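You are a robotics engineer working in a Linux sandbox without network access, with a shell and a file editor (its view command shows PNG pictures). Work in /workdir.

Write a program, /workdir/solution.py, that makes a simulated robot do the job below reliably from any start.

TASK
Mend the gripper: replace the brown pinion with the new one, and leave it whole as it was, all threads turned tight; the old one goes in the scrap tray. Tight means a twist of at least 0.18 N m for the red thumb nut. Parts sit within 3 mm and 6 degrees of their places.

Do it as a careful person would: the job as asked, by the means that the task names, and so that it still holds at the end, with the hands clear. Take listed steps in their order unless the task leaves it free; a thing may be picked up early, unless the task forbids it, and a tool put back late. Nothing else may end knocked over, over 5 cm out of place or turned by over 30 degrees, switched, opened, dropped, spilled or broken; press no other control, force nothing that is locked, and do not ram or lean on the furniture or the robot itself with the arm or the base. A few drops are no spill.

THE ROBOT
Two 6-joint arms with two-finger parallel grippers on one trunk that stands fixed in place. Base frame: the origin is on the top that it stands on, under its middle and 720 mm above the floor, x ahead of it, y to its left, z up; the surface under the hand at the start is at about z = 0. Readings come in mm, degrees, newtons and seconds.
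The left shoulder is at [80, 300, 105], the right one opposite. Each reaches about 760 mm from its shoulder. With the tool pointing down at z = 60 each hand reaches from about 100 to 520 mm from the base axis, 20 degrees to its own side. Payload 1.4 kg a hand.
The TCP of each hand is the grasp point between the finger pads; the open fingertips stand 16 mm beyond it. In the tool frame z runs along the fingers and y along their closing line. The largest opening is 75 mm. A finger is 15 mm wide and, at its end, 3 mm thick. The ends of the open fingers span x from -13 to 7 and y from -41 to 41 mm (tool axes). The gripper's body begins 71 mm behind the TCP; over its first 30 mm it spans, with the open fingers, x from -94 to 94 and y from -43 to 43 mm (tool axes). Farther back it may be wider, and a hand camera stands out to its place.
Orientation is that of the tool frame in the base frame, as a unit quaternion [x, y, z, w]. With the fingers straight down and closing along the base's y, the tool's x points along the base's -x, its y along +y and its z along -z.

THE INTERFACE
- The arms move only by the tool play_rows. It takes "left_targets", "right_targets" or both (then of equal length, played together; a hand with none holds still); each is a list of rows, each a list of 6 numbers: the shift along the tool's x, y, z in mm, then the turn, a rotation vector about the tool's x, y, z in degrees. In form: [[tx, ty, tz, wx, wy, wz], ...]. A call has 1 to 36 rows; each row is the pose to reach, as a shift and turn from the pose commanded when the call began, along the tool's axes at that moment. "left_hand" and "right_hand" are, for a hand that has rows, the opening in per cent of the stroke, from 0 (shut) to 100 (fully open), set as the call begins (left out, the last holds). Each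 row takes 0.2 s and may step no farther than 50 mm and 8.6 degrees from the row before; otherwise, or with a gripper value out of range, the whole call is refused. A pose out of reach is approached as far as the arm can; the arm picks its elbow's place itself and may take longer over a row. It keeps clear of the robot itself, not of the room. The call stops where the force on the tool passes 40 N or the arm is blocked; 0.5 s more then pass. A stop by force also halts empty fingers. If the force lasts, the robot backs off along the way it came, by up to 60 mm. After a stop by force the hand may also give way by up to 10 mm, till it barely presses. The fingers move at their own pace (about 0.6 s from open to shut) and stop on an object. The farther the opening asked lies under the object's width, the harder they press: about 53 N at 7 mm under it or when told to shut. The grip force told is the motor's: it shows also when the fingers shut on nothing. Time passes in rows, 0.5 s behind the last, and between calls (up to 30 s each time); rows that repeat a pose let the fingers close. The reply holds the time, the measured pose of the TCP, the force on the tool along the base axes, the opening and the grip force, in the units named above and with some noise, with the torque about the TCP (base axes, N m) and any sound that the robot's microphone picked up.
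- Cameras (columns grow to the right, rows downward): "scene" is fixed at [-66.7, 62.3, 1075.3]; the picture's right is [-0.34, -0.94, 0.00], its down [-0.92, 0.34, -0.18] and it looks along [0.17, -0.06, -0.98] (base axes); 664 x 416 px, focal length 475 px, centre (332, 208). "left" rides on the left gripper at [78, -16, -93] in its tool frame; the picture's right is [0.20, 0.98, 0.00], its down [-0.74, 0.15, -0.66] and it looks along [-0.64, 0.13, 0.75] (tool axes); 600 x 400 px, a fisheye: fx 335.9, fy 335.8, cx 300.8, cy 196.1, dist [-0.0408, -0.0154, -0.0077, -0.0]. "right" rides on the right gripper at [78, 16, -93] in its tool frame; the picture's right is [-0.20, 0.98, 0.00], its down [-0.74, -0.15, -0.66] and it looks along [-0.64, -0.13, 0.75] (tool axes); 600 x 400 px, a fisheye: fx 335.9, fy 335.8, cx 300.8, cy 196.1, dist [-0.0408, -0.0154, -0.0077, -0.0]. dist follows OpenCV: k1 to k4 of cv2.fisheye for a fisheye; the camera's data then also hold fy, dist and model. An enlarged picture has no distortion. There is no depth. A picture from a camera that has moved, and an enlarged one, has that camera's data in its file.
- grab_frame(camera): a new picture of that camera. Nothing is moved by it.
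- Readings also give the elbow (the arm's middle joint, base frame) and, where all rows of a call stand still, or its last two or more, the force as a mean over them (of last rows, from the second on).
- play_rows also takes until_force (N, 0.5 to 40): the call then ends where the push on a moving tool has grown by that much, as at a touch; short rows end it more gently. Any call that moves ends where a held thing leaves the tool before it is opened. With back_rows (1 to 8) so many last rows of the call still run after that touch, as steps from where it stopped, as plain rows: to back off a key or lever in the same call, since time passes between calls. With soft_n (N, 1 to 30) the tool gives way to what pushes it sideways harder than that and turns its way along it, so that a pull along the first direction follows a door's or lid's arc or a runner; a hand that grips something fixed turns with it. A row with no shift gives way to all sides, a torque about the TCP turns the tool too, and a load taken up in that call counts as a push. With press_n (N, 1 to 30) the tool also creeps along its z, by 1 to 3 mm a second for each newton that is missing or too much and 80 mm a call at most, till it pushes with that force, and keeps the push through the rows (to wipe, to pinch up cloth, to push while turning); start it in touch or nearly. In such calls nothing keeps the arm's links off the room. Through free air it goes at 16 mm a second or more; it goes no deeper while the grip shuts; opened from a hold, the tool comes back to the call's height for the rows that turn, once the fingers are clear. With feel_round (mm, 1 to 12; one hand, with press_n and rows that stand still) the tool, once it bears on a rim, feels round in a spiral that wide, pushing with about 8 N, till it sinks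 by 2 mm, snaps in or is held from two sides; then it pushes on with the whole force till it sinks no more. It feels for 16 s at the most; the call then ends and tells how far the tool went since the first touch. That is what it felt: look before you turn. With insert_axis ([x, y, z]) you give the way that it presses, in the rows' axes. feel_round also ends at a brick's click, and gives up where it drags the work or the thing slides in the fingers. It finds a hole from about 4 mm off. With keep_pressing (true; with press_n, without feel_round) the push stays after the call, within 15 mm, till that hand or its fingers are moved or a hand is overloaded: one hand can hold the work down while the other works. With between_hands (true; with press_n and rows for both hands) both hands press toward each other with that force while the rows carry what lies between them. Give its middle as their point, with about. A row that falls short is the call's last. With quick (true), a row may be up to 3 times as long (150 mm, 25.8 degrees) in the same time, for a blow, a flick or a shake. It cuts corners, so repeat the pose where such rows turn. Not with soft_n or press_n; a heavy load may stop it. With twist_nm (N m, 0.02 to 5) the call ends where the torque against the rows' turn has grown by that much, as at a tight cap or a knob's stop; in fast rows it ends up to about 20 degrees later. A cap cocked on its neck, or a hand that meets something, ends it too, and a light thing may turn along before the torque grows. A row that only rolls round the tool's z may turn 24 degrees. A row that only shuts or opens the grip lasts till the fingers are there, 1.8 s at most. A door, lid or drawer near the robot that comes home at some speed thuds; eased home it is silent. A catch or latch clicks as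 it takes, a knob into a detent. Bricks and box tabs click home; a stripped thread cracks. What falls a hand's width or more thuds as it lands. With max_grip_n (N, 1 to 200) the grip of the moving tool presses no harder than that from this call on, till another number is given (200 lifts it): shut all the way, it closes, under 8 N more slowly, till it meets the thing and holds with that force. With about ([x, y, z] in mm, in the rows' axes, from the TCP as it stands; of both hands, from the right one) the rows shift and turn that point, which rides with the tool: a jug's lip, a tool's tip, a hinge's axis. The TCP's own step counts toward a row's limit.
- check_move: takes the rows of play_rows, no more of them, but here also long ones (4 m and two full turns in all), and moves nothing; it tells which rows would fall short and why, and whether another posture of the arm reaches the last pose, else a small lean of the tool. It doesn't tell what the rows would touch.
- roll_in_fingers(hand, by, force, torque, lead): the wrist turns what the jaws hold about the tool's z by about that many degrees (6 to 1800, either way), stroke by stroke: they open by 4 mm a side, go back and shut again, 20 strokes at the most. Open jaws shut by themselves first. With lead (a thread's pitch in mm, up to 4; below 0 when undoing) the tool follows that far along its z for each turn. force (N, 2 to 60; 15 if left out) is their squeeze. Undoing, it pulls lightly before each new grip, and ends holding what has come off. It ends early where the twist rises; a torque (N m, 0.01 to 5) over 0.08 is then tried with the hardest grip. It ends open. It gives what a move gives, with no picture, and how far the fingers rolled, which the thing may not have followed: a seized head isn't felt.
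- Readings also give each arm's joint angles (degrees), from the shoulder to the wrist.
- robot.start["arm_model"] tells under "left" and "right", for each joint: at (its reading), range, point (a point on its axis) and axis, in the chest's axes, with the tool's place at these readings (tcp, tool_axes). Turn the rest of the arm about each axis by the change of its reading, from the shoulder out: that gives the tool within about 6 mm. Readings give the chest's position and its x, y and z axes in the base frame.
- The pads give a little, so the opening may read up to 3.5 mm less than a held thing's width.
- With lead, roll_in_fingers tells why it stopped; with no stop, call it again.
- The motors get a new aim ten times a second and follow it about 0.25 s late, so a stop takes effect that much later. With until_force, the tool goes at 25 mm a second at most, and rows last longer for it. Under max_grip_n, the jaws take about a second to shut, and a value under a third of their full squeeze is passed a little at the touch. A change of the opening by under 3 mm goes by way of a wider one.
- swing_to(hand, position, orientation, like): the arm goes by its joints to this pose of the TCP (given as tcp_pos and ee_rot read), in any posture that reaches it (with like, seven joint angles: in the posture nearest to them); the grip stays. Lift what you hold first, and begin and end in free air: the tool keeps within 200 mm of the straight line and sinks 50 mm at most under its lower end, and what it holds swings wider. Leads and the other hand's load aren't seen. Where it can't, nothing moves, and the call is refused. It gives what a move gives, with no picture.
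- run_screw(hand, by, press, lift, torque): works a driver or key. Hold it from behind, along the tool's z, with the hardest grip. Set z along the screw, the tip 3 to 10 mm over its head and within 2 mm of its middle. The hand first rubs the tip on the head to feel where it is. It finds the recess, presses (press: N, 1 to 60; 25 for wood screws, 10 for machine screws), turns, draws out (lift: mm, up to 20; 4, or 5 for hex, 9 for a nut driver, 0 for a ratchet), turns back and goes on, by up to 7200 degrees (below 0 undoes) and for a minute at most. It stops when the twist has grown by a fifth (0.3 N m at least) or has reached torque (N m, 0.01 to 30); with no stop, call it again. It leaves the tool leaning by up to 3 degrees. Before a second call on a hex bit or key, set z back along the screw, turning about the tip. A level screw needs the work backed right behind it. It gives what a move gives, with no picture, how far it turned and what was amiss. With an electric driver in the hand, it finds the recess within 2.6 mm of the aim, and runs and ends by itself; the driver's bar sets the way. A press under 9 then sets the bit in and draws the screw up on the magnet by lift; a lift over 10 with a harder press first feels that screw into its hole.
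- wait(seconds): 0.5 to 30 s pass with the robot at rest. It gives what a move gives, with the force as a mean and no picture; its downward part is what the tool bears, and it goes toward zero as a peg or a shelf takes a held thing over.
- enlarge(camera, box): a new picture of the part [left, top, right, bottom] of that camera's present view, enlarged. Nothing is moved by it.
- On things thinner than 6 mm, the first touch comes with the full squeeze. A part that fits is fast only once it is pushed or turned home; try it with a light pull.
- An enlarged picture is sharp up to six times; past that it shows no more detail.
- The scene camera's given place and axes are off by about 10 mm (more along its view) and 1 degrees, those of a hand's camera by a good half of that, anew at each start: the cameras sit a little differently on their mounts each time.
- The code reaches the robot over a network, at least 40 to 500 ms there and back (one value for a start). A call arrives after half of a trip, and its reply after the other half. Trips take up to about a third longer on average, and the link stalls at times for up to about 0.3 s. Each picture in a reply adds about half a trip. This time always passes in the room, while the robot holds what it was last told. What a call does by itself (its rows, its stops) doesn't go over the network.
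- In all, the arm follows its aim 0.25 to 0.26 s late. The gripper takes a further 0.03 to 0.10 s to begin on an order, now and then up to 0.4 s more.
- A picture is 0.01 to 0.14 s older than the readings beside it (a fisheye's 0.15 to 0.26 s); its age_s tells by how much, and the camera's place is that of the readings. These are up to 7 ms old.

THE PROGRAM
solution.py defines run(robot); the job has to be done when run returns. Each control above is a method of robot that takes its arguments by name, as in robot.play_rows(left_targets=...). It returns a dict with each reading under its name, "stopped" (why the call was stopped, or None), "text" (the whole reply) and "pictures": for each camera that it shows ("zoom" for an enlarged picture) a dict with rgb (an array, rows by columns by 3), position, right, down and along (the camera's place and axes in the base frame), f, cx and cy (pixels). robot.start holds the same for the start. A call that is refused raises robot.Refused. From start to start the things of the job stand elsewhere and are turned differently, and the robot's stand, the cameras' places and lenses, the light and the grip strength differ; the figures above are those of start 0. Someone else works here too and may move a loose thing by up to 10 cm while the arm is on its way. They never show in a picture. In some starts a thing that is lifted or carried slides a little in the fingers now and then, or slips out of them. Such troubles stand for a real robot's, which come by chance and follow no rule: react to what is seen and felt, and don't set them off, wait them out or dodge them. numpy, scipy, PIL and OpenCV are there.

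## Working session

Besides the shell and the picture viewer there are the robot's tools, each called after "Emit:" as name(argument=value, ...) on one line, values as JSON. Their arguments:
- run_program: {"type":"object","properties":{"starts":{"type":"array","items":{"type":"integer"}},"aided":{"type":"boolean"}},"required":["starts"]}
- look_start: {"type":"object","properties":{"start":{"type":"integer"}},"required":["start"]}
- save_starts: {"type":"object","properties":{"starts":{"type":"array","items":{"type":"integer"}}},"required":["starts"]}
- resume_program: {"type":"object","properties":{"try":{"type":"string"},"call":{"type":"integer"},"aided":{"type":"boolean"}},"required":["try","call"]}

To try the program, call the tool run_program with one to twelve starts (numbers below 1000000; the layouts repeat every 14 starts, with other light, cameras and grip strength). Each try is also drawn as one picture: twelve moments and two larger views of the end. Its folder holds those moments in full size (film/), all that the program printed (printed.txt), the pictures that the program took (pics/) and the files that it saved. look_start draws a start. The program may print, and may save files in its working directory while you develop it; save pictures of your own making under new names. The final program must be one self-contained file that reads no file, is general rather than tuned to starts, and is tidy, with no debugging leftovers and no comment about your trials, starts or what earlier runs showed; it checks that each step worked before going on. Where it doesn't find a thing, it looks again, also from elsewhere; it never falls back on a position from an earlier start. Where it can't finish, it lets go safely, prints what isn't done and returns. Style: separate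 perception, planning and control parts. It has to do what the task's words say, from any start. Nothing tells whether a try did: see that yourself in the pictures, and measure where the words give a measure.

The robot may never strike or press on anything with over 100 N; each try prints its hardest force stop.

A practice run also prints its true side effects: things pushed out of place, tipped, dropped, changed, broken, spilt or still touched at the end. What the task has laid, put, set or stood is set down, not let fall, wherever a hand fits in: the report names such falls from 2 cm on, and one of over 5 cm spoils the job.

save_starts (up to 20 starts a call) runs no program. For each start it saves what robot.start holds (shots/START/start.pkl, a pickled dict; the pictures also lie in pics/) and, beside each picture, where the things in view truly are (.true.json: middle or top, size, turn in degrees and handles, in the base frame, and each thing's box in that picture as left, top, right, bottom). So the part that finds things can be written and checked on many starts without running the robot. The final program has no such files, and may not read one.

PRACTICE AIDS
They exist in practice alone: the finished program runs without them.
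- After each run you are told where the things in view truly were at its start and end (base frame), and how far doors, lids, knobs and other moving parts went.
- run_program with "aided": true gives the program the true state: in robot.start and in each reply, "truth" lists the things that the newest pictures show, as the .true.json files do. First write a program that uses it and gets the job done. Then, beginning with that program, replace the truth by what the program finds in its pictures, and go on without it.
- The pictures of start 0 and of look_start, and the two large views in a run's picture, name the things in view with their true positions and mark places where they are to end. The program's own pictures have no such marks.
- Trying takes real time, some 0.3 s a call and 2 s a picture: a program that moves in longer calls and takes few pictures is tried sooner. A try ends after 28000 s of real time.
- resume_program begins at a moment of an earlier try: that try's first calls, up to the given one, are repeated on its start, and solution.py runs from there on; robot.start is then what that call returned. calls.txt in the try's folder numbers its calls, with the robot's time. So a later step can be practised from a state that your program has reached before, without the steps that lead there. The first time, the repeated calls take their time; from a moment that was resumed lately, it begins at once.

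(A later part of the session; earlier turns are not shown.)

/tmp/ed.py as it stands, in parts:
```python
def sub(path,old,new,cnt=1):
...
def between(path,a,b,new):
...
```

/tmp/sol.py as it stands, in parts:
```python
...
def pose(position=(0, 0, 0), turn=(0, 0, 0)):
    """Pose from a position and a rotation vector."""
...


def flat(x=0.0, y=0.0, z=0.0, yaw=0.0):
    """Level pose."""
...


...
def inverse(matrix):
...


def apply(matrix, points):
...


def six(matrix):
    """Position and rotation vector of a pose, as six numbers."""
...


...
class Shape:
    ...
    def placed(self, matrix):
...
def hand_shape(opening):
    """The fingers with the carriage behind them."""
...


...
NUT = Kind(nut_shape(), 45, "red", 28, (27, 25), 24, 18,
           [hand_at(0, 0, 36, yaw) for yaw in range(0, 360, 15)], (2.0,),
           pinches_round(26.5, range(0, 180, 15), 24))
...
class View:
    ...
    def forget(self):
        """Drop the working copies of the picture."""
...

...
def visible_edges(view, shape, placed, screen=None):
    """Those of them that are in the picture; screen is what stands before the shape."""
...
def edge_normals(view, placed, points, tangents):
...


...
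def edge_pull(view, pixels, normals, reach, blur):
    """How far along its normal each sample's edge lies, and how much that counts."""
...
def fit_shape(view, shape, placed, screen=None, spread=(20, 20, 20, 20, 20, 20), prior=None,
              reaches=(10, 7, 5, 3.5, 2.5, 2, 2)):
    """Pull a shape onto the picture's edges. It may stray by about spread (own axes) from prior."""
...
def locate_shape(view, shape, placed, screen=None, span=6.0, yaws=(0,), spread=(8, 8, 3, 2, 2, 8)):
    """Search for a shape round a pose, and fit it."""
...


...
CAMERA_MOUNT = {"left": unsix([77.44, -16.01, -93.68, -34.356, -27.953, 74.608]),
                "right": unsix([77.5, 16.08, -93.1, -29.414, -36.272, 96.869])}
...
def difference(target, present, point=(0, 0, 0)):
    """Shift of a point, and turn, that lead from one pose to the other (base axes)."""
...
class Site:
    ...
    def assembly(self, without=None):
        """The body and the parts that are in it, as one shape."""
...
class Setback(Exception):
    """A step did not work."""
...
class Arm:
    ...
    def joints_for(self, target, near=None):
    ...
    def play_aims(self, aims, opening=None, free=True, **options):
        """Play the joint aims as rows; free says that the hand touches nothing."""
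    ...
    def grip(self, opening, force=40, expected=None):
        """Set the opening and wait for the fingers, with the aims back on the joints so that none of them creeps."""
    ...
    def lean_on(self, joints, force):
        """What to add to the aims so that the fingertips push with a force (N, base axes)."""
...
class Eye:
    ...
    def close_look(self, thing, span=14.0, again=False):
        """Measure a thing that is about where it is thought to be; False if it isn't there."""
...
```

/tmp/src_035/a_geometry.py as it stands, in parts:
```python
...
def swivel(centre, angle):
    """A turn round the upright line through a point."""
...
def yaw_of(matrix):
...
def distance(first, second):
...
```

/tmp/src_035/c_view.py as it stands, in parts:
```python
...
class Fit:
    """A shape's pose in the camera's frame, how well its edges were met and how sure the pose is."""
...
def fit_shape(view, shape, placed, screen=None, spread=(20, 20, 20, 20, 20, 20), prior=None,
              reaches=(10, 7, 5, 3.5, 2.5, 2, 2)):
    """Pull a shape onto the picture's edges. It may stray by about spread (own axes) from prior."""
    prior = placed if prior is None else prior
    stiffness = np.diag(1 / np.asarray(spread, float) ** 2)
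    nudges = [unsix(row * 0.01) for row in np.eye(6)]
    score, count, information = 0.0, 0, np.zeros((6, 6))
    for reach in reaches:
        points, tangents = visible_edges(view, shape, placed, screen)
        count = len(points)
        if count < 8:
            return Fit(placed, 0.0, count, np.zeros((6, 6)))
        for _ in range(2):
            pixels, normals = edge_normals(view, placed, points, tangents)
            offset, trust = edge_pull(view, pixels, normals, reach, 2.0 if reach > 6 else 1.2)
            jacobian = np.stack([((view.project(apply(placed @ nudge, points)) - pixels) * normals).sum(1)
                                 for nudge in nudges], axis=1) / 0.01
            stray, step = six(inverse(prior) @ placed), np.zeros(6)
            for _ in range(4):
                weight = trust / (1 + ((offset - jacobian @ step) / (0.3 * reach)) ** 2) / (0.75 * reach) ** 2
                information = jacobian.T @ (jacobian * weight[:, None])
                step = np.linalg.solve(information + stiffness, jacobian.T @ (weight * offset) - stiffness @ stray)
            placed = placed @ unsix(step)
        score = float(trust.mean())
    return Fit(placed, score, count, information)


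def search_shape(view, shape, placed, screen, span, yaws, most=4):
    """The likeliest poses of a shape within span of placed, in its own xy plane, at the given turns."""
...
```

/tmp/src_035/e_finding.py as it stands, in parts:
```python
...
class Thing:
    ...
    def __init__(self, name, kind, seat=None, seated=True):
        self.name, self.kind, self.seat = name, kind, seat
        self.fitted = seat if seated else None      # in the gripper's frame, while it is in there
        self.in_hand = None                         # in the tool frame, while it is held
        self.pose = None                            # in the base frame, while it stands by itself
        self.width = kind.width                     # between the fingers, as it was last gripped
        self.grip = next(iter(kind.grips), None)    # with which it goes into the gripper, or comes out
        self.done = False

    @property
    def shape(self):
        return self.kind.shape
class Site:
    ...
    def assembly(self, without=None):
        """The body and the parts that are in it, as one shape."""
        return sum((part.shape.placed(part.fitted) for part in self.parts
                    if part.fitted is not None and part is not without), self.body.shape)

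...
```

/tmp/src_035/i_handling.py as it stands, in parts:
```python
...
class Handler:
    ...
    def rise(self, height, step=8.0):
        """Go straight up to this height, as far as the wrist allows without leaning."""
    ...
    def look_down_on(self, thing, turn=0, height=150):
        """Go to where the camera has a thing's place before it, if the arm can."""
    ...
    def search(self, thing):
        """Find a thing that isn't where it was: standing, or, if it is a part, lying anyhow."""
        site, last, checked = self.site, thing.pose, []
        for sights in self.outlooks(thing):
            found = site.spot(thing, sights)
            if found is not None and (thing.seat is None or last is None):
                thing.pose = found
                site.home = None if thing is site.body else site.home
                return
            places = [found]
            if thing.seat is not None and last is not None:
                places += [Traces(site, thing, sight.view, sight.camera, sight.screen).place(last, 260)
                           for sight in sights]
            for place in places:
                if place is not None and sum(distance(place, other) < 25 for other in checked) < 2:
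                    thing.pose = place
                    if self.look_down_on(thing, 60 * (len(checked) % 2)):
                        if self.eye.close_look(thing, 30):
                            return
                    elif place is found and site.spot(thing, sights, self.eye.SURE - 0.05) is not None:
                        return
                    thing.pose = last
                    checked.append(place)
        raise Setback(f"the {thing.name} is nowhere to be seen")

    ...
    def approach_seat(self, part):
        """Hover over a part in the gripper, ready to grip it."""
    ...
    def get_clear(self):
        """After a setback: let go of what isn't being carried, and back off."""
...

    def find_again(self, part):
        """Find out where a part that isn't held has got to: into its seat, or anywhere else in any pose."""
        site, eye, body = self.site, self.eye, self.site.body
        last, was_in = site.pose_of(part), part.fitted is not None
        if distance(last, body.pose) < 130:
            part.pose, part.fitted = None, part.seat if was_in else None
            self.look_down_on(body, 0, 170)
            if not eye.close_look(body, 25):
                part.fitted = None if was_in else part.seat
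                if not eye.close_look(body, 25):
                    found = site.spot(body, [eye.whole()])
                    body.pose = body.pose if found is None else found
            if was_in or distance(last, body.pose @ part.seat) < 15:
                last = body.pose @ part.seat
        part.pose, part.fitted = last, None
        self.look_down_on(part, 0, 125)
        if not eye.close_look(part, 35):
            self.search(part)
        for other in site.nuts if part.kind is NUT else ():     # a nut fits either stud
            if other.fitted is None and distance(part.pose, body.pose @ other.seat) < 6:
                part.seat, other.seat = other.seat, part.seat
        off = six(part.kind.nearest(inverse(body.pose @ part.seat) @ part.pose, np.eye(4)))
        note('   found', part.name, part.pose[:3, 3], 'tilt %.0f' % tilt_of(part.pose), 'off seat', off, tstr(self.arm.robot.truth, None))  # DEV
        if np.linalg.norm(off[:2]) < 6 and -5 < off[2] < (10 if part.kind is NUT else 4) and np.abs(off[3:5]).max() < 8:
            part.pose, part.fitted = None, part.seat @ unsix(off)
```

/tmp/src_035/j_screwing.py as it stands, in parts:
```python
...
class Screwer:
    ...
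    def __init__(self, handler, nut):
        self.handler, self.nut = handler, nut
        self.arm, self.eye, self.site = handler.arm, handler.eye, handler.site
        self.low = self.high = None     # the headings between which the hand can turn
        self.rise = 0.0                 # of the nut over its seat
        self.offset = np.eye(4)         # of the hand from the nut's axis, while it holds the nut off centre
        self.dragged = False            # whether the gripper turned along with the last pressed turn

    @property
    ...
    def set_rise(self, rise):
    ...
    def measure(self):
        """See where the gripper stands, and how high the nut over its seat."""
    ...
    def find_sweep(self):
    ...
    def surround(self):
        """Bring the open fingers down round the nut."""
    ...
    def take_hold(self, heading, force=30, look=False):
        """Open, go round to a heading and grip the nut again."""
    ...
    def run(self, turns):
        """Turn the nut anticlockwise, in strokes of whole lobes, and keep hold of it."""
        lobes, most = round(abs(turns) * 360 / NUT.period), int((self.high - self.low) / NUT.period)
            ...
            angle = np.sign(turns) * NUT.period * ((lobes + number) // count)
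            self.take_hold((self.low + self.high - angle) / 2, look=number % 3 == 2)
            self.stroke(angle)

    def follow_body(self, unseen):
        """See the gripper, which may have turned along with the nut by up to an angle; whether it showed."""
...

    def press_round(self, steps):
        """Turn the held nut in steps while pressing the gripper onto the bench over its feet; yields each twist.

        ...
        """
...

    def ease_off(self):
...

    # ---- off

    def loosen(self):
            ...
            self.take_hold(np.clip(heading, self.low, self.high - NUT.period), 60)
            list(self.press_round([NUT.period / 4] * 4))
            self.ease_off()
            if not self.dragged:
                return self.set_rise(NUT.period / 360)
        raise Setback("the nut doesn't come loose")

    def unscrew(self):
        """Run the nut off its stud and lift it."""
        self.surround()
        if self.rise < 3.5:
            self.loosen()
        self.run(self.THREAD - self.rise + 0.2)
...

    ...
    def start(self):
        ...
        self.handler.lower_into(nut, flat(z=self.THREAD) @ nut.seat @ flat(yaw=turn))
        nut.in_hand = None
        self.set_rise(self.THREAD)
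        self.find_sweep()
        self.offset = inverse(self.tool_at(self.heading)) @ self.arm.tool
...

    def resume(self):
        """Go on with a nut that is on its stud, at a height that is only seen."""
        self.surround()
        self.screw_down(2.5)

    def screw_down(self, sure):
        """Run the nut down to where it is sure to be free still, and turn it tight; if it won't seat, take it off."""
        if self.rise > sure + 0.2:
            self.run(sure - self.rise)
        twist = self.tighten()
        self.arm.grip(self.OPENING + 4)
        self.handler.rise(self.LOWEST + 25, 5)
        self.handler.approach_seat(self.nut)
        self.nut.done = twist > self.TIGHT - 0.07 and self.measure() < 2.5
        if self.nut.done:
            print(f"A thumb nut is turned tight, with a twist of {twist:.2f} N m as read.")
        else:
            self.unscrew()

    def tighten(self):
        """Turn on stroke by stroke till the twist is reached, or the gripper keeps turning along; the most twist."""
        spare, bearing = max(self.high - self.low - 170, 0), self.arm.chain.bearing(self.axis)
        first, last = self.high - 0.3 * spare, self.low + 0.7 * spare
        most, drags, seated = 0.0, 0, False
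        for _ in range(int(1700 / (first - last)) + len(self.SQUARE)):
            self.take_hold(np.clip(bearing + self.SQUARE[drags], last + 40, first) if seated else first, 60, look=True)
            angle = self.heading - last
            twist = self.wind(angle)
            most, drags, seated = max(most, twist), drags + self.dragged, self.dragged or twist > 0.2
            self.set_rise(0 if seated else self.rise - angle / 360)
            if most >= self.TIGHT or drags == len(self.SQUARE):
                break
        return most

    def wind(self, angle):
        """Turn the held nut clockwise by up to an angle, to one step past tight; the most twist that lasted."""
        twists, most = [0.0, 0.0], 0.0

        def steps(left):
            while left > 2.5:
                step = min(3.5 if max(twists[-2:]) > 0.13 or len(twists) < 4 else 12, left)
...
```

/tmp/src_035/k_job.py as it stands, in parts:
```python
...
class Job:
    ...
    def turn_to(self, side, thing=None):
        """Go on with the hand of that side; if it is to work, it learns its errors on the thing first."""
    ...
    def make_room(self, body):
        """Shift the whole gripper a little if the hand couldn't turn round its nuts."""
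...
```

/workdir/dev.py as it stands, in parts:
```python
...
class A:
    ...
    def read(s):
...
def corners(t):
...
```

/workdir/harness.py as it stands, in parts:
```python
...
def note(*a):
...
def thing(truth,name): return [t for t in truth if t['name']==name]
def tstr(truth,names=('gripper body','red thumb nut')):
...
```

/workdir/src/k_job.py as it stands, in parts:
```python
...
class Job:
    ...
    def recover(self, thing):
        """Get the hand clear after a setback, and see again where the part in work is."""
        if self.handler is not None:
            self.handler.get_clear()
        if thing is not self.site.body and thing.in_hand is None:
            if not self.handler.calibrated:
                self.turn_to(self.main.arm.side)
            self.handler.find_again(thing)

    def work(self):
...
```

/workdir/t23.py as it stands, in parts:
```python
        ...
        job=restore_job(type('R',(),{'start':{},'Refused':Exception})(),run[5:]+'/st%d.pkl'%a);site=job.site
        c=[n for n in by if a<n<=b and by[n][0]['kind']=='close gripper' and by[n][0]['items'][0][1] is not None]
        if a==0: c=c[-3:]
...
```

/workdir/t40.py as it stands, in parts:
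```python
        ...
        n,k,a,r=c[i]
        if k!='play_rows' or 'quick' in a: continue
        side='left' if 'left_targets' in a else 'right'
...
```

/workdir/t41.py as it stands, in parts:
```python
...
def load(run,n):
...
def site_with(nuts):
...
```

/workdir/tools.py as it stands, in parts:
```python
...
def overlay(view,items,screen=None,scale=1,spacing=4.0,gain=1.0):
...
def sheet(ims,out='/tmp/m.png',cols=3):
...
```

View /tmp/m.png

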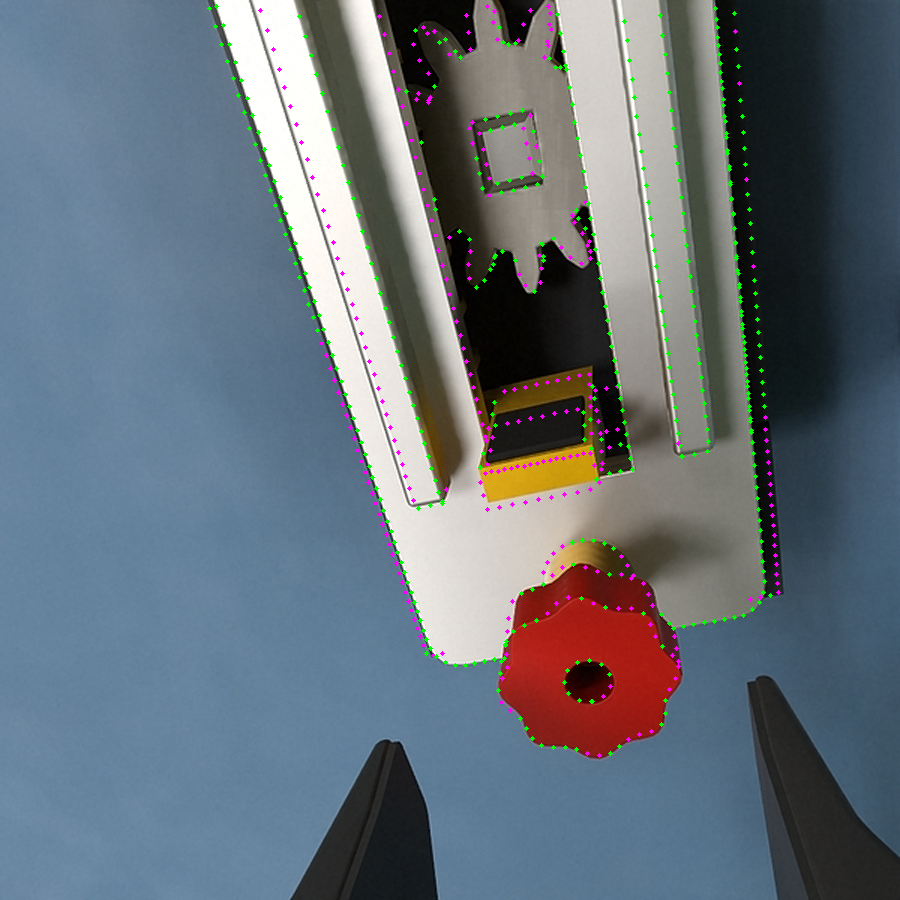

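```bash
cd /workdir && cat > t43.py <<'E'
from t41 import *
run='035_start116';s=site_with([0,1]);nut=s.nuts[0]
v=load(run,885);screen=hand_shape(24).placed(inverse(CAMERA_MOUNT['right']))
shape=s.assembly()
g=inverse(v.given)@flat(222,-345,0,-120)
fits=[locate_shape(v,shape,g@pose((0,0,dz),(rx,ry,0)),screen,25,range(-12,13,4),(12,12,12,4,4,8)) for dz in (-8,0,8) for rx,ry in ((0,0),(4,0),(-4,0),(0,4),(0,-4))]
f=max(fits,key=lambda f:f.score);P=v.given@f.placed;print(f.score,six(P))
tool=v.given@inverse(CAMERA_MOUNT['right'])
nut=min(s.nuts,key=lambda n:np.linalg.norm((P@n.seat)[:2,3]-tool[:2,3]))
shape=s.assembly(nut);ims=[]
for n,w in ((888,24),(891,24),(894,24),(897,38)):
    v=load(run,n);screen=hand_shape(w).placed(inverse(CAMERA_MOUNT['right']))+nut.shape.placed(inverse(v.given)@P@nut.seat)
    for span,turns in ((4,(-2,0,2)),(16,range(-15,16,3))):
        f=locate_shape(v,shape,inverse(v.given)@P,screen,span,turns,spread=(2,2,1,.4,.4,2))
        print(n,span,'%.2f'%f.score,f.count,six(inverse(P)@v.given@f.placed))
        im=overlay(v,[(shape,f.placed)],screen,gain=1.2,scale=1.01);k=300/max(im.shape[:2]);ims.append(cv2.resize(im,None,fx=k,fy=k,interpolation=cv2.INTER_AREA))
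        if span==4: Q=v.given@f.placed
    P=Q
sheet(ims,'/tmp/m.png',4)
E
python t43.py; grep -n "" runs/035_start116/calls.txt | sed -n 815,850p | cut -d: -f2 | grep -v check_move | tr '\n' ';' | sed 's/play_rows/p/g; s/ s / /g'
```

```text
0.6853209971933496 [ 236.25 -361.84   -8.31   -1.61   -1.55 -110.48]
888 4 0.66 903 [ 6.79 -1.21 -0.76  0.03 -0.44 -0.16]
888 16 0.67 904 [ 6.55 -1.64 -0.52 -0.23 -0.27  0.02]
891 4 0.67 884 [ 5.66 -3.23 -0.22 -0.63 -0.26 -0.07]
891 16 0.68 880 [ 5.66 -3.24 -0.22 -0.63 -0.27 -0.07]
894 4 0.69 512 [ 3.35 -4.25 -0.96 -0.61 -0.05  0.17]
894 16 0.69 511 [ 3.35 -4.25 -0.96 -0.61 -0.05  0.17]
897 4 0.67 531 [-3.58  3.33  2.59  0.26  0.15  0.1 ]
897 16 0.67 531 [-3.56  3.33  2.58  0.26  0.15  0.09]
815 1197.6 p;816 1198.8 p;817 1198.9 enlarge;818 1200.8 p;819 1201.9 p;820 1202.0 enlarge;821 1203.8 p;822 1205.0 p;823 1205.0 enlarge;824 1206.9 p;825 1208.1 p;826 1208.2 enlarge;827 1210.0 p;828 1211.1 p;829 1211.2 enlarge;830 1213.0 p;831 1214.0 p;832 1214.0 enlarge;833 1216.0 p;834 1217.4 p;835 1217.5 enlarge;836 1221.6 p;837 1222.8 p;838 1223.7 p;839 1225.1 p;840 1226.1 p;841 1227.5 p;842 1229.3 p;844 1230.3 p;846 1235.2 p;847 1235.3 enlarge;848 1236.1 enlarge;849 1236.9 grab_frame;
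```

View /tmp/m.png

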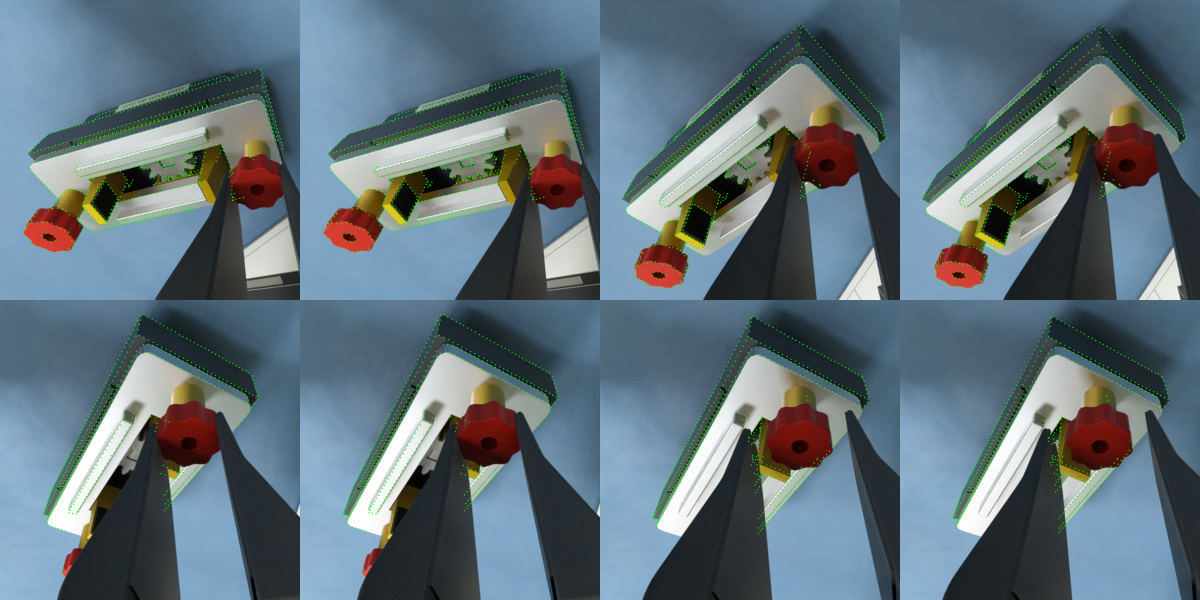

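```bash
cd /workdir && cat src/g_planning.py; sed -n 1,140p src/a_geometry.py | grep -n "class Shape" ; sed -n '/^class Shape/,/def add_edges/p' src/a_geometry.py; sed -n '/def placed/,/def outline/p' src/a_geometry.py
```

```text
from f_arm import *  # DEV


# =============================================================================
# Planning: ways, grips and places to put things
# =============================================================================

def between(stops, step):
    """Joint readings from stop to stop, no joint turning by more than step at a time."""
    path = []
    for first, second in zip(stops, stops[1:]):
        count = int(np.abs(second - first).max() / step) + 1
        path += [first + (second - first) * (i + 1) / count for i in range(count)]
    return path


class Planner:
    MARGIN = 12.0           # kept free round obstacles
    COMFORT = (175, 320)    # distances from the arm's foot at which the hand is free to turn
    LEAN = 42.0             # the most that the hand leans to pick something up

    def __init__(self, arm, site):
        self.arm, self.chain, self.site = arm, arm.chain, site

    def heights(self, without=None):
        """The site's heights with the camera's pole and the arms' feet."""
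        layer = self.site.heights(without)
        for centre, radius, height in (((0, 0), 50, 60), ((0, 0), 25, 400),
                                       (self.chain.foot * (1, -1), 65, 400), (self.chain.foot, 70, 5)):
            inside = np.linalg.norm(self.site.grid - centre, axis=2) < radius
            layer[inside] = np.maximum(layer[inside], height)
        return layer

    def obstacles(self, without=None):
        return cv2.dilate(self.heights(without), self.site.disc(self.MARGIN))

    def clearance(self, layer, tool, points):
        """How far the lowest of these points of the tool stays above the obstacles."""
        placed = apply(tool, points)
        ground = layer[self.site.cells(placed)]
        return float((placed[:, 2] - ground).min(where=ground > 0, initial=100))

    def raised(self, tool, height, radius=np.inf):
        """Joint readings for the tool at another height, drawn in to a radius, leaning out as little as it must."""
        outward = self.chain.outward(tool[:3, 3])
        position = np.r_[self.chain.foot, height] + outward * min(self.chain.radius(tool[:3, 3]), radius)
        for lean in range(0, 70, 5):
            target = pose(position, lean * np.cross(outward, (0, 0, 1))) @ pose(-tool[:3, 3]) @ tool
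            joints = self.arm.joints_for(target)
            if self.chain.within_limits(joints, 3):
                return joints
        return None

    def shrugged(self, height):
        """Joint readings, well within their limits, with the hand lifted to a height by the shoulder alone."""
        joints = np.clip(self.arm.joints, *(self.chain.limits + (5, -5)).T)
        while self.arm.calibration.tool(joints)[2, 3] < height and joints[1] > self.chain.limits[1, 0] + 10:
            joints = joints - np.eye(6)[1]
        return joints

    def hover(self, tool, gap):
        """Joint readings for the tool backed off along its own axis."""
        backed = tool @ flat(z=-gap)
        return self.raised(backed, backed[2, 3])

    def route(self, goal, opening):
        """Joint readings that lead straight up, across by the lowest way that is clear, and down to the goal's."""
        arm, held = self.arm, self.site.held
        points = hand_points(opening)
        if held:
            points = np.vstack([points, apply(held.in_hand, held.shape.outline())])
        ends = arm.tool, arm.calibration.tool(goal)
        layer = np.maximum(self.obstacles(), JAW_HEIGHT if distance(*ends) > 40 else 1)
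        best, least = [goal], np.inf
        for extra in (0, 10, 20, 35, 50, 70, 95, 125, 160, 200):
            height = min(end[2, 3] for end in ends) + extra
            up, down = (self.raised(end, height) if end[2, 3] < height - 1 else joints
                        for end, joints in zip(ends, (arm.joints, goal)))
            for radius in (np.inf, 240, 180):
                drawn = [self.raised(end, max(height, end[2, 3]), radius) for end in ends
                         if self.chain.radius(end[:3, 3]) > radius]
                stops = [up, *drawn, down]
                if any(joints is None for joints in stops):
                    continue
                rooms = np.array([self.clearance(layer, arm.calibration.tool(joints), points)
                                  for joints in [up] + between(stops, 3)])
                cost = (np.clip(10 - rooms, 0, 60) ** 2).sum() + 0.3 * extra
                if cost < least:
                    best, least = stops[up is arm.joints:] + [goal] * (down is not goal), cost
                if rooms.min() > 10:
                    return best
        note('   route: least cost %.0f' % least)  # DEV
        return best

    def passable(self, stops):
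        """Whether the robot would go through these joint readings without meeting itself."""
        path = between([self.arm.joints, *stops], 22)
        return self.arm.can_follow(path) == len(path)

    def reachable(self, tool, gap, opening):
        """Whether the robot gets there from the hover, with some room to spare toward its own foot."""
        joints, hover = self.arm.joints_for(tool), self.hover(tool, gap)
        nearer = self.arm.joints_for(pose(-5 * self.chain.outward(tool[:3, 3])) @ tool, joints)
        return hover is not None and nearer is not None and self.passable([*self.route(hover, opening), joints, nearer])

    def viewpoint(self, thing, turn, height):
        """Joint readings, heading that far from outward, at which the camera has a thing before it; or None."""
        calibration, (x, y, z) = self.arm.calibration, thing.pose[:3, 3]
        options = []
        for back in range(-30, 200, 20):
            joints = self.raised(hand_at(x, y, 0, self.chain.bearing((x, y)) + turn) @ flat(back), height)
            if joints is not None:
                seen = unit(apply(inverse(calibration.tool(joints) @ calibration.mount()), (x, y, z + thing.kind.face)))
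                options.append((np.hypot(seen[0], seen[1] + 0.17), joints))
        options.sort(key=lambda option: option[0])
        return next((joints for miss, joints in options
                     if miss < 0.4 and self.passable(self.route(joints, self.arm.opening))), None)

    def choose(self, options, gap, without=None, tightest=np.inf):
        """Of (cost, tool pose, opening, label) options, the label of the best that the hand can take, or None.

        The hand's body may come into the margin round obstacles by as much as tightest.
        """
        layer, ranked = self.obstacles(without), []
        points = hand_points(40)[hand_points(40)[:, 2] < -30]
        for cost, tool, opening, label in options:
            crowding = max(5 - self.clearance(layer, tool, points), 0)
            joints = self.arm.joints_for(tool) if crowding < tightest else None
            if self.chain.within_limits(joints, 4):
                ranked.append((cost + crowding + (abs(joints[5]) / 60) ** 2, tool, opening, label))
        ranked.sort(key=lambda option: option[0])
        return next((label for _, tool, opening, label in ranked if self.reachable(tool, gap, opening)), None)

    def neighbours(self, part):
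        """All that stands near a loose part, as one shape."""
        return sum((shape for shape in self.site.standing(part)
                    if np.linalg.norm(shape.corners[:, :2] - part.pose[:2, 3], axis=1).min() < 200), Shape())

    def keeps_off(self, things, tool, opening):
        """Whether the hand touches neither the bench nor these things."""
        points = hand_points(opening)
        return (self.clears_bench(tool, opening) and not things.contains(apply(tool, finger_points(opening)), 1.0).any()
                and not things.contains(apply(tool, points[points[:, 2] < -30]), 10.0).any())

    def grips_for(self, part, spare):
        """(cost, grip, width) for the ways in which the fingers can take a loose part as it lies.

        The cheapest are those after which the part can be stood upright.
        """
        kind, near, options = part.kind, self.neighbours(part), []
        for pinch, width, cost in kind.other_grips:
            lean, slant = tilt_of(part.pose @ pinch @ DOWN), tilt_of(pinch @ DOWN)
            righting = 0 if part is self.site.old else 0.4 * slant + 2 * max(slant - self.LEAN, 0)
            for back in (0, 2, 4) if lean < self.LEAN else ():
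                grip = pinch @ flat(z=-back)
                points = apply(grip, np.vstack([finger_points(width + 3), finger_points(width + spare)]))
                if (self.keeps_off(near, part.pose @ grip, width + spare)
                        and not kind.shape.contains(points, -0.3).any()):
                    grazing = 2 * max(3 - apply(part.pose, points)[:, 2].min(), 0)
                    options.append((cost + righting + grazing + 0.3 * lean + 1.5 * back, grip, width))
                    break
        return sorted(options, key=lambda option: option[0])[:250]

    def usual_grip(self, part, grip, gap):
        """This grip, or one that a loose part's symmetry makes equal, if the part stands free for it; else None."""
        near, opening = self.neighbours(part), part.kind.opening
        grips = [flat(yaw=turn) @ grip for turn in part.kind.turns] if part not in self.site.strays() else []
        return self.choose([(0, part.pose @ grip, opening, grip) for grip in grips
                            if self.keeps_off(near, part.pose @ grip, opening)], gap, part, 20)

    @staticmethod
    def clears_bench(tool, opening):
        points = hand_points(opening)
        return bool((apply(tool, points)[:, 2] > np.where(points[:, 2] > -60, 0.8, 7)).all())

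    def stance(self, part):
        """The pose at the origin in which the held part can be set down: upright, or as nearly as the hand can lean."""
        grip = inverse(part.in_hand)
        slant, axis = tilt_of(grip @ DOWN), unit(np.cross(-grip[:3, 2], (0, 0, 1)))
        for tilt in np.arange(0, slant + 3, 3):
            stance = pose(turn=axis * tilt)
            stance[2, 3] = -apply(stance, part.shape.corners)[:, 2].min()
            if slant - tilt <= self.LEAN + 8 and self.clears_bench(stance @ grip, part.width + 10):
                break
        return stance

    def parking(self, part, avoid=(), shared=False):
        """A level pose on bare bench near the gripper, where the held part is easy to set down and to take up again.

        With shared, the other hand has to reach it too.
        """
        site, opening, stance = self.site, part.width + 16, self.stance(part)
        grip, footprint = stance @ inverse(part.in_hand), apply(stance, part.kind.filling[:300])
        layer, points = self.obstacles(part), hand_points(opening)
        room = cv2.distanceTransform((self.heights(part) == 0).astype(np.uint8), cv2.DIST_L2, 5) * site.CELL
        spots = site.grid[::3, ::3].reshape(-1, 2)
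        radii = np.linalg.norm(spots - self.chain.foot, axis=1)
        if shared:
            handy = np.maximum(radii, np.linalg.norm(spots - self.chain.foot * (1, -1), axis=1)) < self.COMFORT[1] + 60
        else:
            handy = radii < self.COMFORT[1]
        spots = spots[handy & (radii > self.COMFORT[0]) & (room[site.cells(spots)] > 25)]
        later = heading_of(part.grip) - heading_of(grip) if len(part.kind.turns) == 1 else 0
        options, feasible = [], {}
        for spot in spots:
            bearing, band = self.chain.bearing(spot), self.chain.radius(spot) // 15
            if abs(bearing) > 115 or any(np.linalg.norm(spot - other[:2, 3]) < 60 for other in avoid):
                continue
            way = np.linspace(site.body.pose[:2, 3], spot, 12)[3:]     # best not carried over other things
            gaps = [np.linalg.norm(way - other.pose[:2, 3], axis=1).min() - other.kind.radius
                    for other in (site.tray, *site.parts) if other.pose is not None]
            crossing = sum(max(part.kind.radius - gap, 0) for gap in gaps)
            for turn in (0, 40, -40, 70, -70, 90, -90, 110, -110):
                place = flat(*spot, 0, bearing + turn - heading_of(grip))
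                if (band, turn) not in feasible:
                    feasible[band, turn] = self.chain.within_limits(self.arm.joints_for(place @ grip), 6)
                gap = room[site.cells(apply(place, footprint))].min()
                if feasible[band, turn] and gap > 14:
                    cost = (0.7 * distance(place, site.body.pose) + crossing + 0.25 * abs(turn)
                            + 10 * max(abs(wrap(turn + later)) - 95, 0) + 0.25 * max(55 - gap, 0) ** 2
                            + 20 * max(15 - self.clearance(layer, place @ grip, points), 0))
                    options.append((cost, place))
        options.sort(key=lambda option: option[0])
        for cost, place in options[:200:4]:
            tool = place @ grip
            if self.chain.within_limits(self.arm.joints_for(tool), 5) and self.reachable(tool, 35, opening):
                note('   parking', part.name, place[:2, 3], 'yaw %.0f cost %.0f stance %.0f lean %.0f' % (yaw_of(place), cost, tilt_of(stance), tilt_of(grip @ DOWN)))  # DEV
                return place
        raise Setback(f"there is no room to put the {part.name} down")

    def sweep_of(self, axis, height, push):
        """The headings between which the hand, now over a nut, can turn round it at that height with a push (N)."""
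        arm = self.arm
        bearing = self.chain.bearing(axis)
        start = bearing + wrap(heading_of(arm.tool) - bearing)
        x, y, _ = axis - 4 * self.chain.outward(axis)
        ends = []
        for way in (-1, 1):
            path, joints = [], arm.joints
            for heading in start + way * np.arange(0, 250, 8):
                joints = arm.joints_for(hand_at(x, y, height, heading), joints)
                if not self.chain.within_limits(joints, 6):
                    break
                path.append(joints)
            pushing = [joints + arm.lean_on(joints, push) for joints in path]
            count = min(arm.can_follow(path), arm.can_follow(pushing)) if path else 0
            ends.append(start + way * 8 * max(count - 1, 0))
        return ends

    def better_place(self):
        """Where to shift the gripper, at most 40 mm, if a nut is too near the arm's foot or too far; else None."""
        body = self.site.body.pose

        def awkwardness(placed):
            radii = [self.chain.radius((placed @ nut.seat)[:3, 3]) for nut in self.site.nuts]
            return max(145 - min(radii), max(radii) - 380, 0)

        if awkwardness(body) < 8:
            return None
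        room = cv2.distanceTransform((self.heights(self.site.body) == 0).astype(np.uint8), cv2.DIST_L2, 5)
        outline = self.site.body.shape.outline(30)
        places = [flat(x, y) @ body for radius in range(10, 41, 5) for x, y in circle(radius)]
        return min(places, key=lambda place: 3 * awkwardness(place) + distance(place, body)
                   + 4 * max(15 - self.site.CELL * room[self.site.cells(apply(place, outline))].min(), 0))
128:class Shape:
class Shape:
    """The edges of a part, to be found in pictures, and convex solids that hide what is behind."""

    def __init__(self):
        self.edges = np.zeros((0, 4, 3))    # both ends, then the normals of the two faces
        self.sharp = np.zeros(0, bool)      # an edge that isn't sharp shows only as a silhouette
        self.solids = []
        self.corners = np.zeros((0, 3))

    def add_edges(self, start, end, first, second, sharp=True):
    def placed(self, matrix):
        turn = matrix[:3, :3]
        result = Shape()
        result.edges = self.edges @ turn.T
        result.edges[:, :2] += matrix[:3, 3]
        result.sharp = self.sharp
        back = inverse(matrix)
        result.solids = [planes @ back for planes in self.solids]
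        result.corners = apply(matrix, self.corners)
        return result

    def __add__(self, other):
        result = Shape()
        result.edges = np.concatenate([self.edges, other.edges])
        result.sharp = np.r_[self.sharp, other.sharp]
        result.solids = self.solids + other.solids
        result.corners = np.vstack([self.corners, other.corners])
        return result

    def outline(self, spacing=15.0):
```

```bash
cd /workdir && ls runs/*/views.pkl | sed 's/runs.//; s/.views.pkl//' | tr '\n' ' '; cat > t44.py <<'E'
"score of the assembly with play: true fits against wrong ones"
from harness import *
from k_job import *
import glob,random
random.seed(0)
def loose(v,shape,T,screen,play):
    p,t=visible_edges(v,shape,T,screen)
    if len(p)<30: return 0
    px,nm=edge_normals(v,T,p,t)
    reach=max(2,play*v.focal[0]/np.median(np.linalg.norm(apply(T,p),axis=1)))
    return edge_pull(v,px,nm,reach,1.2)[1].mean()
R=[];W=[]
for f in sorted(glob.glob('runs/03[01]_*/views.pkl'))[:14]:
    with open(f,'rb') as fh:
        while True:
            try: d=pickle.load(fh)
            except EOFError: break
            if d['kind'] not in('close gripper','track') or random.random()>.1: continue
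            v=d['view'];v.forget();shape,T=d['items'][0];screen=hand_shape(d['w']).placed(inverse(d['mount']))
            R.append([loose(v,shape,T,screen,p) for p in (0,.6,.8,1.0)]+[v.focal[0]/np.linalg.norm(apply(T,shape.corners.mean(0)))])
            for k in range(2):
                G=T@flat(random.uniform(-25,25),random.choice((-1,1))*random.uniform(4,25),0,random.uniform(-25,25))
                g=fit_shape(v,shape,G,screen,(8,8,5,2,2,8))
                if np.abs(apply(g.placed,shape.corners)-apply(T,shape.corners)).max()>4: W.append([loose(v,shape,g.placed,screen,p) for p in (0,.6,.8,1.0)])
R=np.array(R);W=np.array(W);print(len(R),len(W))
for q in (0,2,10,50): print('true',q,np.percentile(R,q,axis=0))
for q in (50,90,98,100): print('wrong',q,np.percentile(W,q,axis=0))
E
timeout 550 python t44.py
```

```text
007_start4 008_start4 009_start4 010_start4 015_start4 016_start4 018_start12 018_start2 021_start4 022_start4 023_start4 024_start14 024_start15 024_start16 024_start19 024_start22 024_start23 024_start25 024_start26 025_start14 025_start17 025_start18 025_start19 025_start20 025_start21 025_start22 025_start23 025_start24 025_start25 025_start27 025_start40 026_start28 026_start29 026_start30 026_start31 026_start32 026_start33 026_start34 026_start35 026_start36 026_start37 026_start38 026_start39 027_start41 027_start42 027_start43 027_start44 027_start45 027_start46 027_start47 027_start48 027_start49 027_start50 027_start51 027_start52 030_start53 030_start54 030_start55 030_start56 030_start57 030_start58 030_start59 030_start60 030_start61 030_start65 030_start79 030_start93 031_start54 033_start101 033_start110 033_start112 033_start54 033_start56 034_start101 034_start109 034_start110 034_start112 034_start54 034_start56 60 120
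true 0 [0.37 0.38 0.4  0.42 1.91]
true 2 [0.39 0.41 0.44 0.47 2.12]
true 10 [0.57 0.59 0.61 0.64 2.57]
true 50 [0.68 0.69 0.72 0.74 3.49]
wrong 50 [0.15 0.16 0.19 0.21]
wrong 90 [0.2  0.21 0.22 0.26]
wrong 98 [0.27 0.27 0.29 0.31]
wrong 100 [0.37 0.37 0.39 0.42]
```

View /workdir/runs/035_start113/film.png

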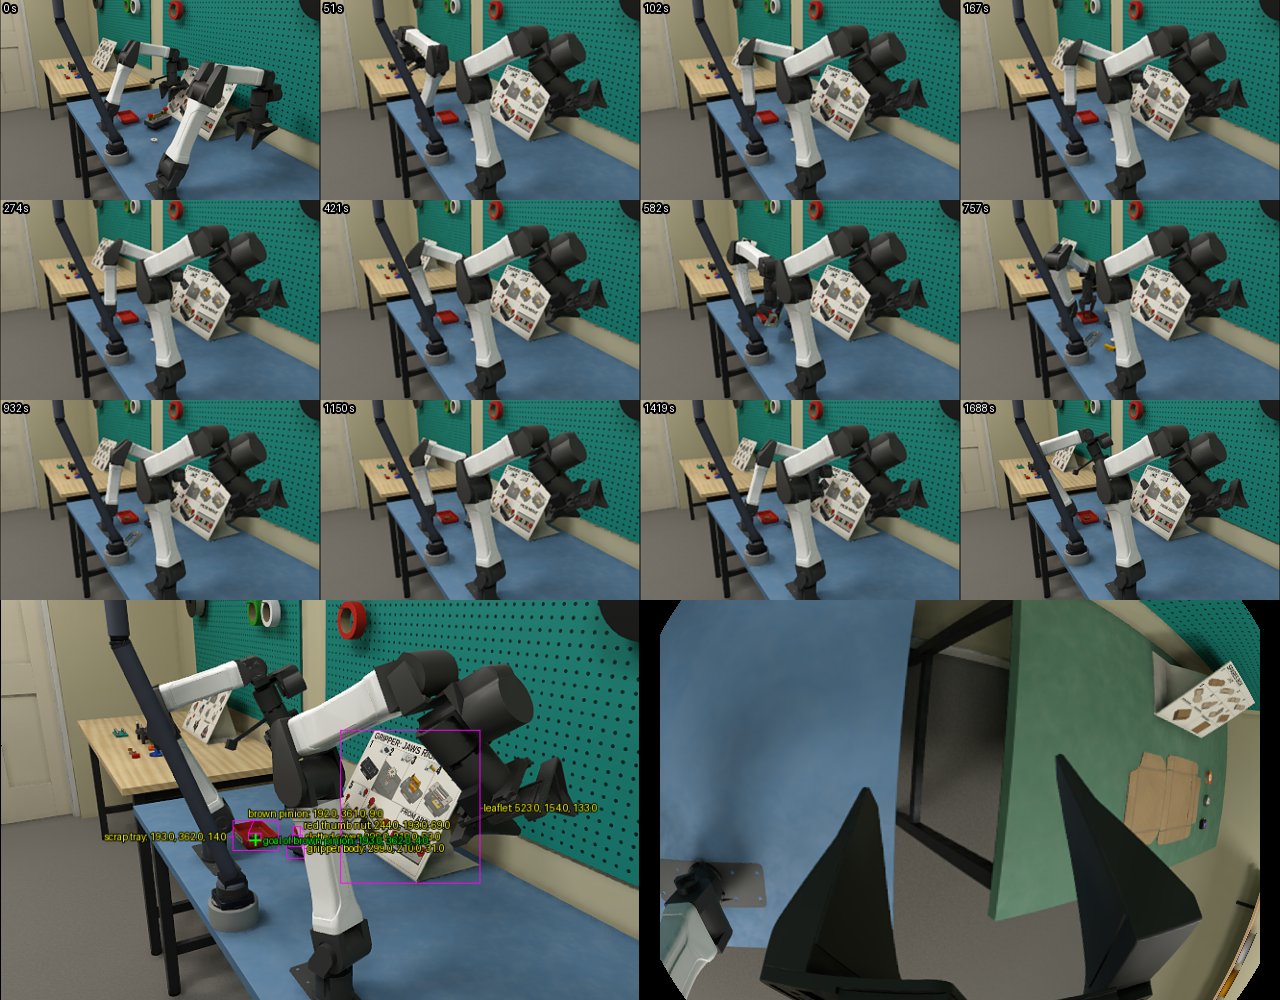

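```bash
cd /workdir && cat > /tmp/e1.py <<'E'
import sys; sys.path.insert(0,'/tmp')
from ed import *
sub('a_geometry.py','''        self.corners = np.zeros((0, 3))

    def add_edges''','''        self.corners = np.zeros((0, 3))
        self.play = 0.0                     # by which its pieces may lie off each other

    def add_edges''')
sub('c_view.py','''        score = float(trust.mean())
    return Fit(placed, score, count, information)''','''        score = float(trust.mean())
    loose = shape.play * view.focal[0] / np.median(np.linalg.norm(apply(placed, points), axis=1))
    if loose > reaches[-1]:
        score = float(edge_pull(view, pixels, normals, loose, 1.2)[1].mean())
    return Fit(placed, score, count, information)''')
sub('e_finding.py','''        return sum((part.shape.placed(part.fitted) for part in self.parts
                    if part.fitted is not None and part is not without), self.body.shape)''',
'''        shape = self.body.shape
        for part in self.parts:
            if part.fitted is not None and part is not without:
                shape = shape + part.shape.placed(part.fitted)
                shape.play = 0.9
        return shape''')
between('j_screwing.py','    def press_round(self, steps):','    # ---- off','''    def press_round(self, steps, twists):
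        """Turn the held nut in steps while pressing the gripper onto the bench over its feet, and list each twist.

        It ends early where the gripper turns along, and says so.
        """
        arm, body, axis = self.arm, self.site.body, self.axis
        start, joints, stood, turned, seen, dragged = arm.tool, arm.joints, body.pose, 0.0, 0.0, False
        for number, step in enumerate(steps):
            turned, last = turned + step, joints
            joints = arm.joints_for(swivel(start[:3, 3], turned) @ start, last)
            if joints is None:
                raise Setback("a pose was out of reach")
            lead = arm.friction * np.clip((joints - last) / 0.1, -1, 1)
            press = arm.lean_on(joints, self.push)
            if number == 0:
                arm.play_aims([last + press * share for share in (0.25, 0.5, 0.75, 1)], free=False)
            arm.play_aims([joints + lead + press] * 2, free=False)
            note('   press %.0f twist %.2f j6 lead %.2f' % (turned, arm.twist, arm.aim[5] - arm.joints[5]), arm.force, arm.reply[arm.side + '_ft_torque'], difference(start, arm.tool)[:5], tstr(arm.robot.truth))  # DEV
            twists.append(arm.twist)
            if number % 2 == 1 and self.follow_body(turned - seen):
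                seen, dragged = turned, bool(yaw_of(inverse(stood) @ body.pose) * np.sign(step) > 4)
                if dragged:
                    note('   DRAGGED %.1f' % yaw_of(inverse(stood) @ body.pose))  # DEV
                    break
        arm.play_aims([arm.aim + (arm.joints - arm.aim) * share for share in (0.3, 0.6, 0.85, 1)], free=False)
        body.pose = swivel(axis, yaw_of(inverse(stood) @ body.pose)) @ stood    # a bent arm sees only turns rightly
        return dragged

''')
sub('j_screwing.py','''        self.dragged = False            # whether the gripper turned along with the last pressed turn
''','')
sub('j_screwing.py','''            list(self.press_round([NUT.period / 4] * 4))
            self.ease_off()
            if not self.dragged:
''','''            if not self.press_round([NUT.period / 4] * 4, []):
''')
sub('j_screwing.py','look=number % 3 == 2','look=number % 3 == 0')
sub('j_screwing.py','''        """Run the nut off its stud and lift it."""
        self.surround()
''','''        """Run the nut off its stud and lift it."""
        self.nut.twist = 0.0
        self.surround()
''')
s=open('src/j_screwing.py').read()
s=s[:s.index('    def resume(self):')]+'''    def resume(self):
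        """Go on with a nut that is on its stud, at a height that is only seen."""
        if self.nut.twist >= self.TIGHT:
            return self.confirm()
        self.surround()
        self.screw_down(2.5)

    def screw_down(self, sure):
        """Run the nut down to where it is sure to be free still, and turn it tight."""
        if self.rise > sure + 0.2:
            self.run(sure - self.rise)
        self.tighten()
        self.arm.grip(self.OPENING + 4)
        self.handler.rise(self.LOWEST + 25, 5)
        self.confirm()

    def confirm(self):
        """See that the nut, now tight, is down on its seat; else take it off again."""
        nut = self.nut
        self.handler.approach_seat(nut)
        nut.done = nut.twist > self.TIGHT - 0.07 and self.measure() < 2.5
        if nut.done:
            print(f"A thumb nut is turned tight, with a twist of {nut.twist:.2f} N m as read.")
        else:
            self.unscrew()

    def tighten(self):
        """Turn on stroke by stroke till the twist is reached, or the gripper keeps turning along."""
        spare, bearing = max(self.high - self.low - 170, 0), self.arm.chain.bearing(self.axis)
        first, last = self.high - 0.3 * spare, self.low + 0.7 * spare
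        nut, drags, seated = self.nut, 0, False
        for _ in range(int(1700 / (first - last)) + len(self.SQUARE)):
            self.take_hold(np.clip(bearing + self.SQUARE[drags], last + 40, first) if seated else first, 60, look=True)
            angle, twists = self.heading - last, [0.0, 0.0]
            dragged = self.press_round(self.winding(angle, twists), twists)
            twist = self.lasting(twists)
            nut.twist, drags, seated = max(nut.twist, twist), drags + dragged, dragged or twist > 0.2
            self.set_rise(0 if seated else self.rise - angle / 360)
            if nut.twist >= self.TIGHT or drags == len(self.SQUARE):
                break

    def winding(self, angle, twists):
        """Clockwise steps by up to an angle: short ones once the twists rise, and one past tight."""
        while angle > 2.5 and self.lasting(twists[:-1]) < self.TIGHT:
            step = min(3.5 if max(twists[-2:]) > 0.13 or len(twists) < 4 else 12, angle)
            angle -= step
            yield -step

    @staticmethod
    def lasting(twists):
        """The most twist that was read over several steps running."""
        return max((max(np.mean(three), min(three[1:]) - 0.02) for three in zip(twists, twists[1:], twists[2:])),
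                   default=0.0)
'''
open('src/j_screwing.py','w').write(s)
sub('e_finding.py','''        self.done = False

    @property
    def shape''','''        self.twist = 0.0                            # with which it has been turned tight
        self.done = False

    @property
    def shape''')
sub('i_handling.py','''                thing.pose = found
                site.home = None if thing is site.body else site.home
                return''','''                if thing is site.body and last is not None and distance(found, last) > 20:
                    site.home = None
                thing.pose = found
                return''')
sub('k_job.py','''        """Get the hand clear after a setback, and see again where the part in work is."""
        if self.handler is not None:
            self.handler.get_clear()
        if thing is not self.site.body and thing.in_hand is None:
            if not self.handler.calibrated:
                self.turn_to(self.main.arm.side)
            self.handler.find_again(thing)
''','''        """Get the hand clear after a setback, and see again where the thing in work is."""
        site = self.site
        if self.handler is not None:
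            self.handler.get_clear()
        if thing is site.body:
            if self.handler is self.main is not None and self.main.calibrated:
                self.main.find_body()
        elif thing.in_hand is None:
            if not self.handler.calibrated:
                self.turn_to(self.main.arm.side)
            self.handler.find_again(thing)
            if thing.kind is NUT and all(part.fitted is not None for part in (site.cover, *site.nuts)):
                self.make_room(site.body)
''')
sub('i_handling.py','''    def find_again(self, part):''','''    def find_body(self):
        """See the whole gripper from above, wherever the hand has left it."""
        body = self.site.body
        self.look_down_on(body, 0, 170)
        if not self.eye.close_look(body, 25):
            self.search(body)

    def find_again(self, part):''')
E
python /tmp/e1.py && sed -n '/^class Thing/,/^class Site/p' src/e_finding.py && python t41.py 035_start114 90,-518,-88 0 42 792 834 && ls runs/035_start113/pics | sort -n | tail -4
```

```text
class Thing:
    """A thing of the job and what is known of it. A part has a seat in the gripper's frame."""

    def __init__(self, name, kind, seat=None, seated=True):
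        self.name, self.kind, self.seat = name, kind, seat
        self.fitted = seat if seated else None      # in the gripper's frame, while it is in there
        self.in_hand = None                         # in the tool frame, while it is held
        self.pose = None                            # in the base frame, while it stands by itself
        self.width = kind.width                     # between the fingers, as it was last gripped
        self.grip = next(iter(kind.grips), None)    # with which it goes into the gripper, or comes out
        self.twist = 0.0                            # with which it has been turned tight
        self.done = False

    @property
    def shape(self):
        return self.kind.shape


class Site:
792 s0.68 n735 [  74.   -521.13   10.44   -1.61    0.38  -77.48] again s0.68 [0.68 0.68 0.68 0.66 0.66 0.59 0.45 0.44]
834 s0.68 n664 [  75.49 -521.77    9.9    -1.74    0.4   -77.14] again s0.68 [0.68 0.67 0.67 0.65 0.64 0.48 0.45 0.42]
960_zoom.json
960_zoom.png
961_zoom.json
961_zoom.png
```

```bash
cd /workdir && cat > /tmp/e2.py <<'E'
import sys; sys.path.insert(0,'/tmp')
from ed import *
sub('k_job.py','''        if self.handler is not None:
            self.handler.get_clear()
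        if thing is site.body:
            if self.handler is self.main is not None and self.main.calibrated:
                self.main.find_body()
        elif thing.in_hand is None:
''','''        if self.handler is None:
            return
        self.handler.get_clear()
        if thing is site.body and self.handler.calibrated:
            self.handler.find_body()
        elif thing is not site.body and thing.in_hand is None:
''')
sub('i_handling.py','''        body = self.site.body
        self.look_down_on(body, 0, 170)
        if not self.eye.close_look(body, 25):
            self.search(body)
''','''        body, home = self.site.body, self.site.home
        self.look_down_on(body, 0, 170)
        if not self.eye.close_look(body, 25):
            self.search(body)
        self.site.home = home
''')
sub('j_screwing.py','''        nut.in_hand = None
        self.set_rise(self.THREAD)
        self.find_sweep()''','''        nut.in_hand, nut.twist = None, 0.0
        self.set_rise(self.THREAD)
        self.find_sweep()''')
E
python /tmp/e2.py; python pm.py 035_start113 955 961 2 450; cat mkdev.py build.py
```

```text
[960, 961]
import sys
body="    job=restore_job(robot,%r);job.work()"%sys.argv[1] if len(sys.argv)>1 else "    k_job.run(Rec(robot))"
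open('/workdir/solution.py','w').write("import sys; sys.path.insert(0,'/workdir')\nfrom harness import *\nimport k_job\ndef run(robot):\n"+body+"\n")
"""Concatenate src/*.py into one self-contained file."""
import glob,re,sys
out=[]
for f in sorted(glob.glob('/workdir/src/[a-k]_*.py')):
    lines=[l.rstrip() for l in open(f) if not l.rstrip().endswith('# DEV')]
    out.append('\n'.join(lines).strip('\n'))
text='\n\n\n'.join(out)+'\n'
open(sys.argv[1] if len(sys.argv)>1 else '/workdir/solution.py','w').write(text)
print(len(text.split('\n')),'lines;',sum(len(l)>120 for l in text.split('\n')),'over 120')
```

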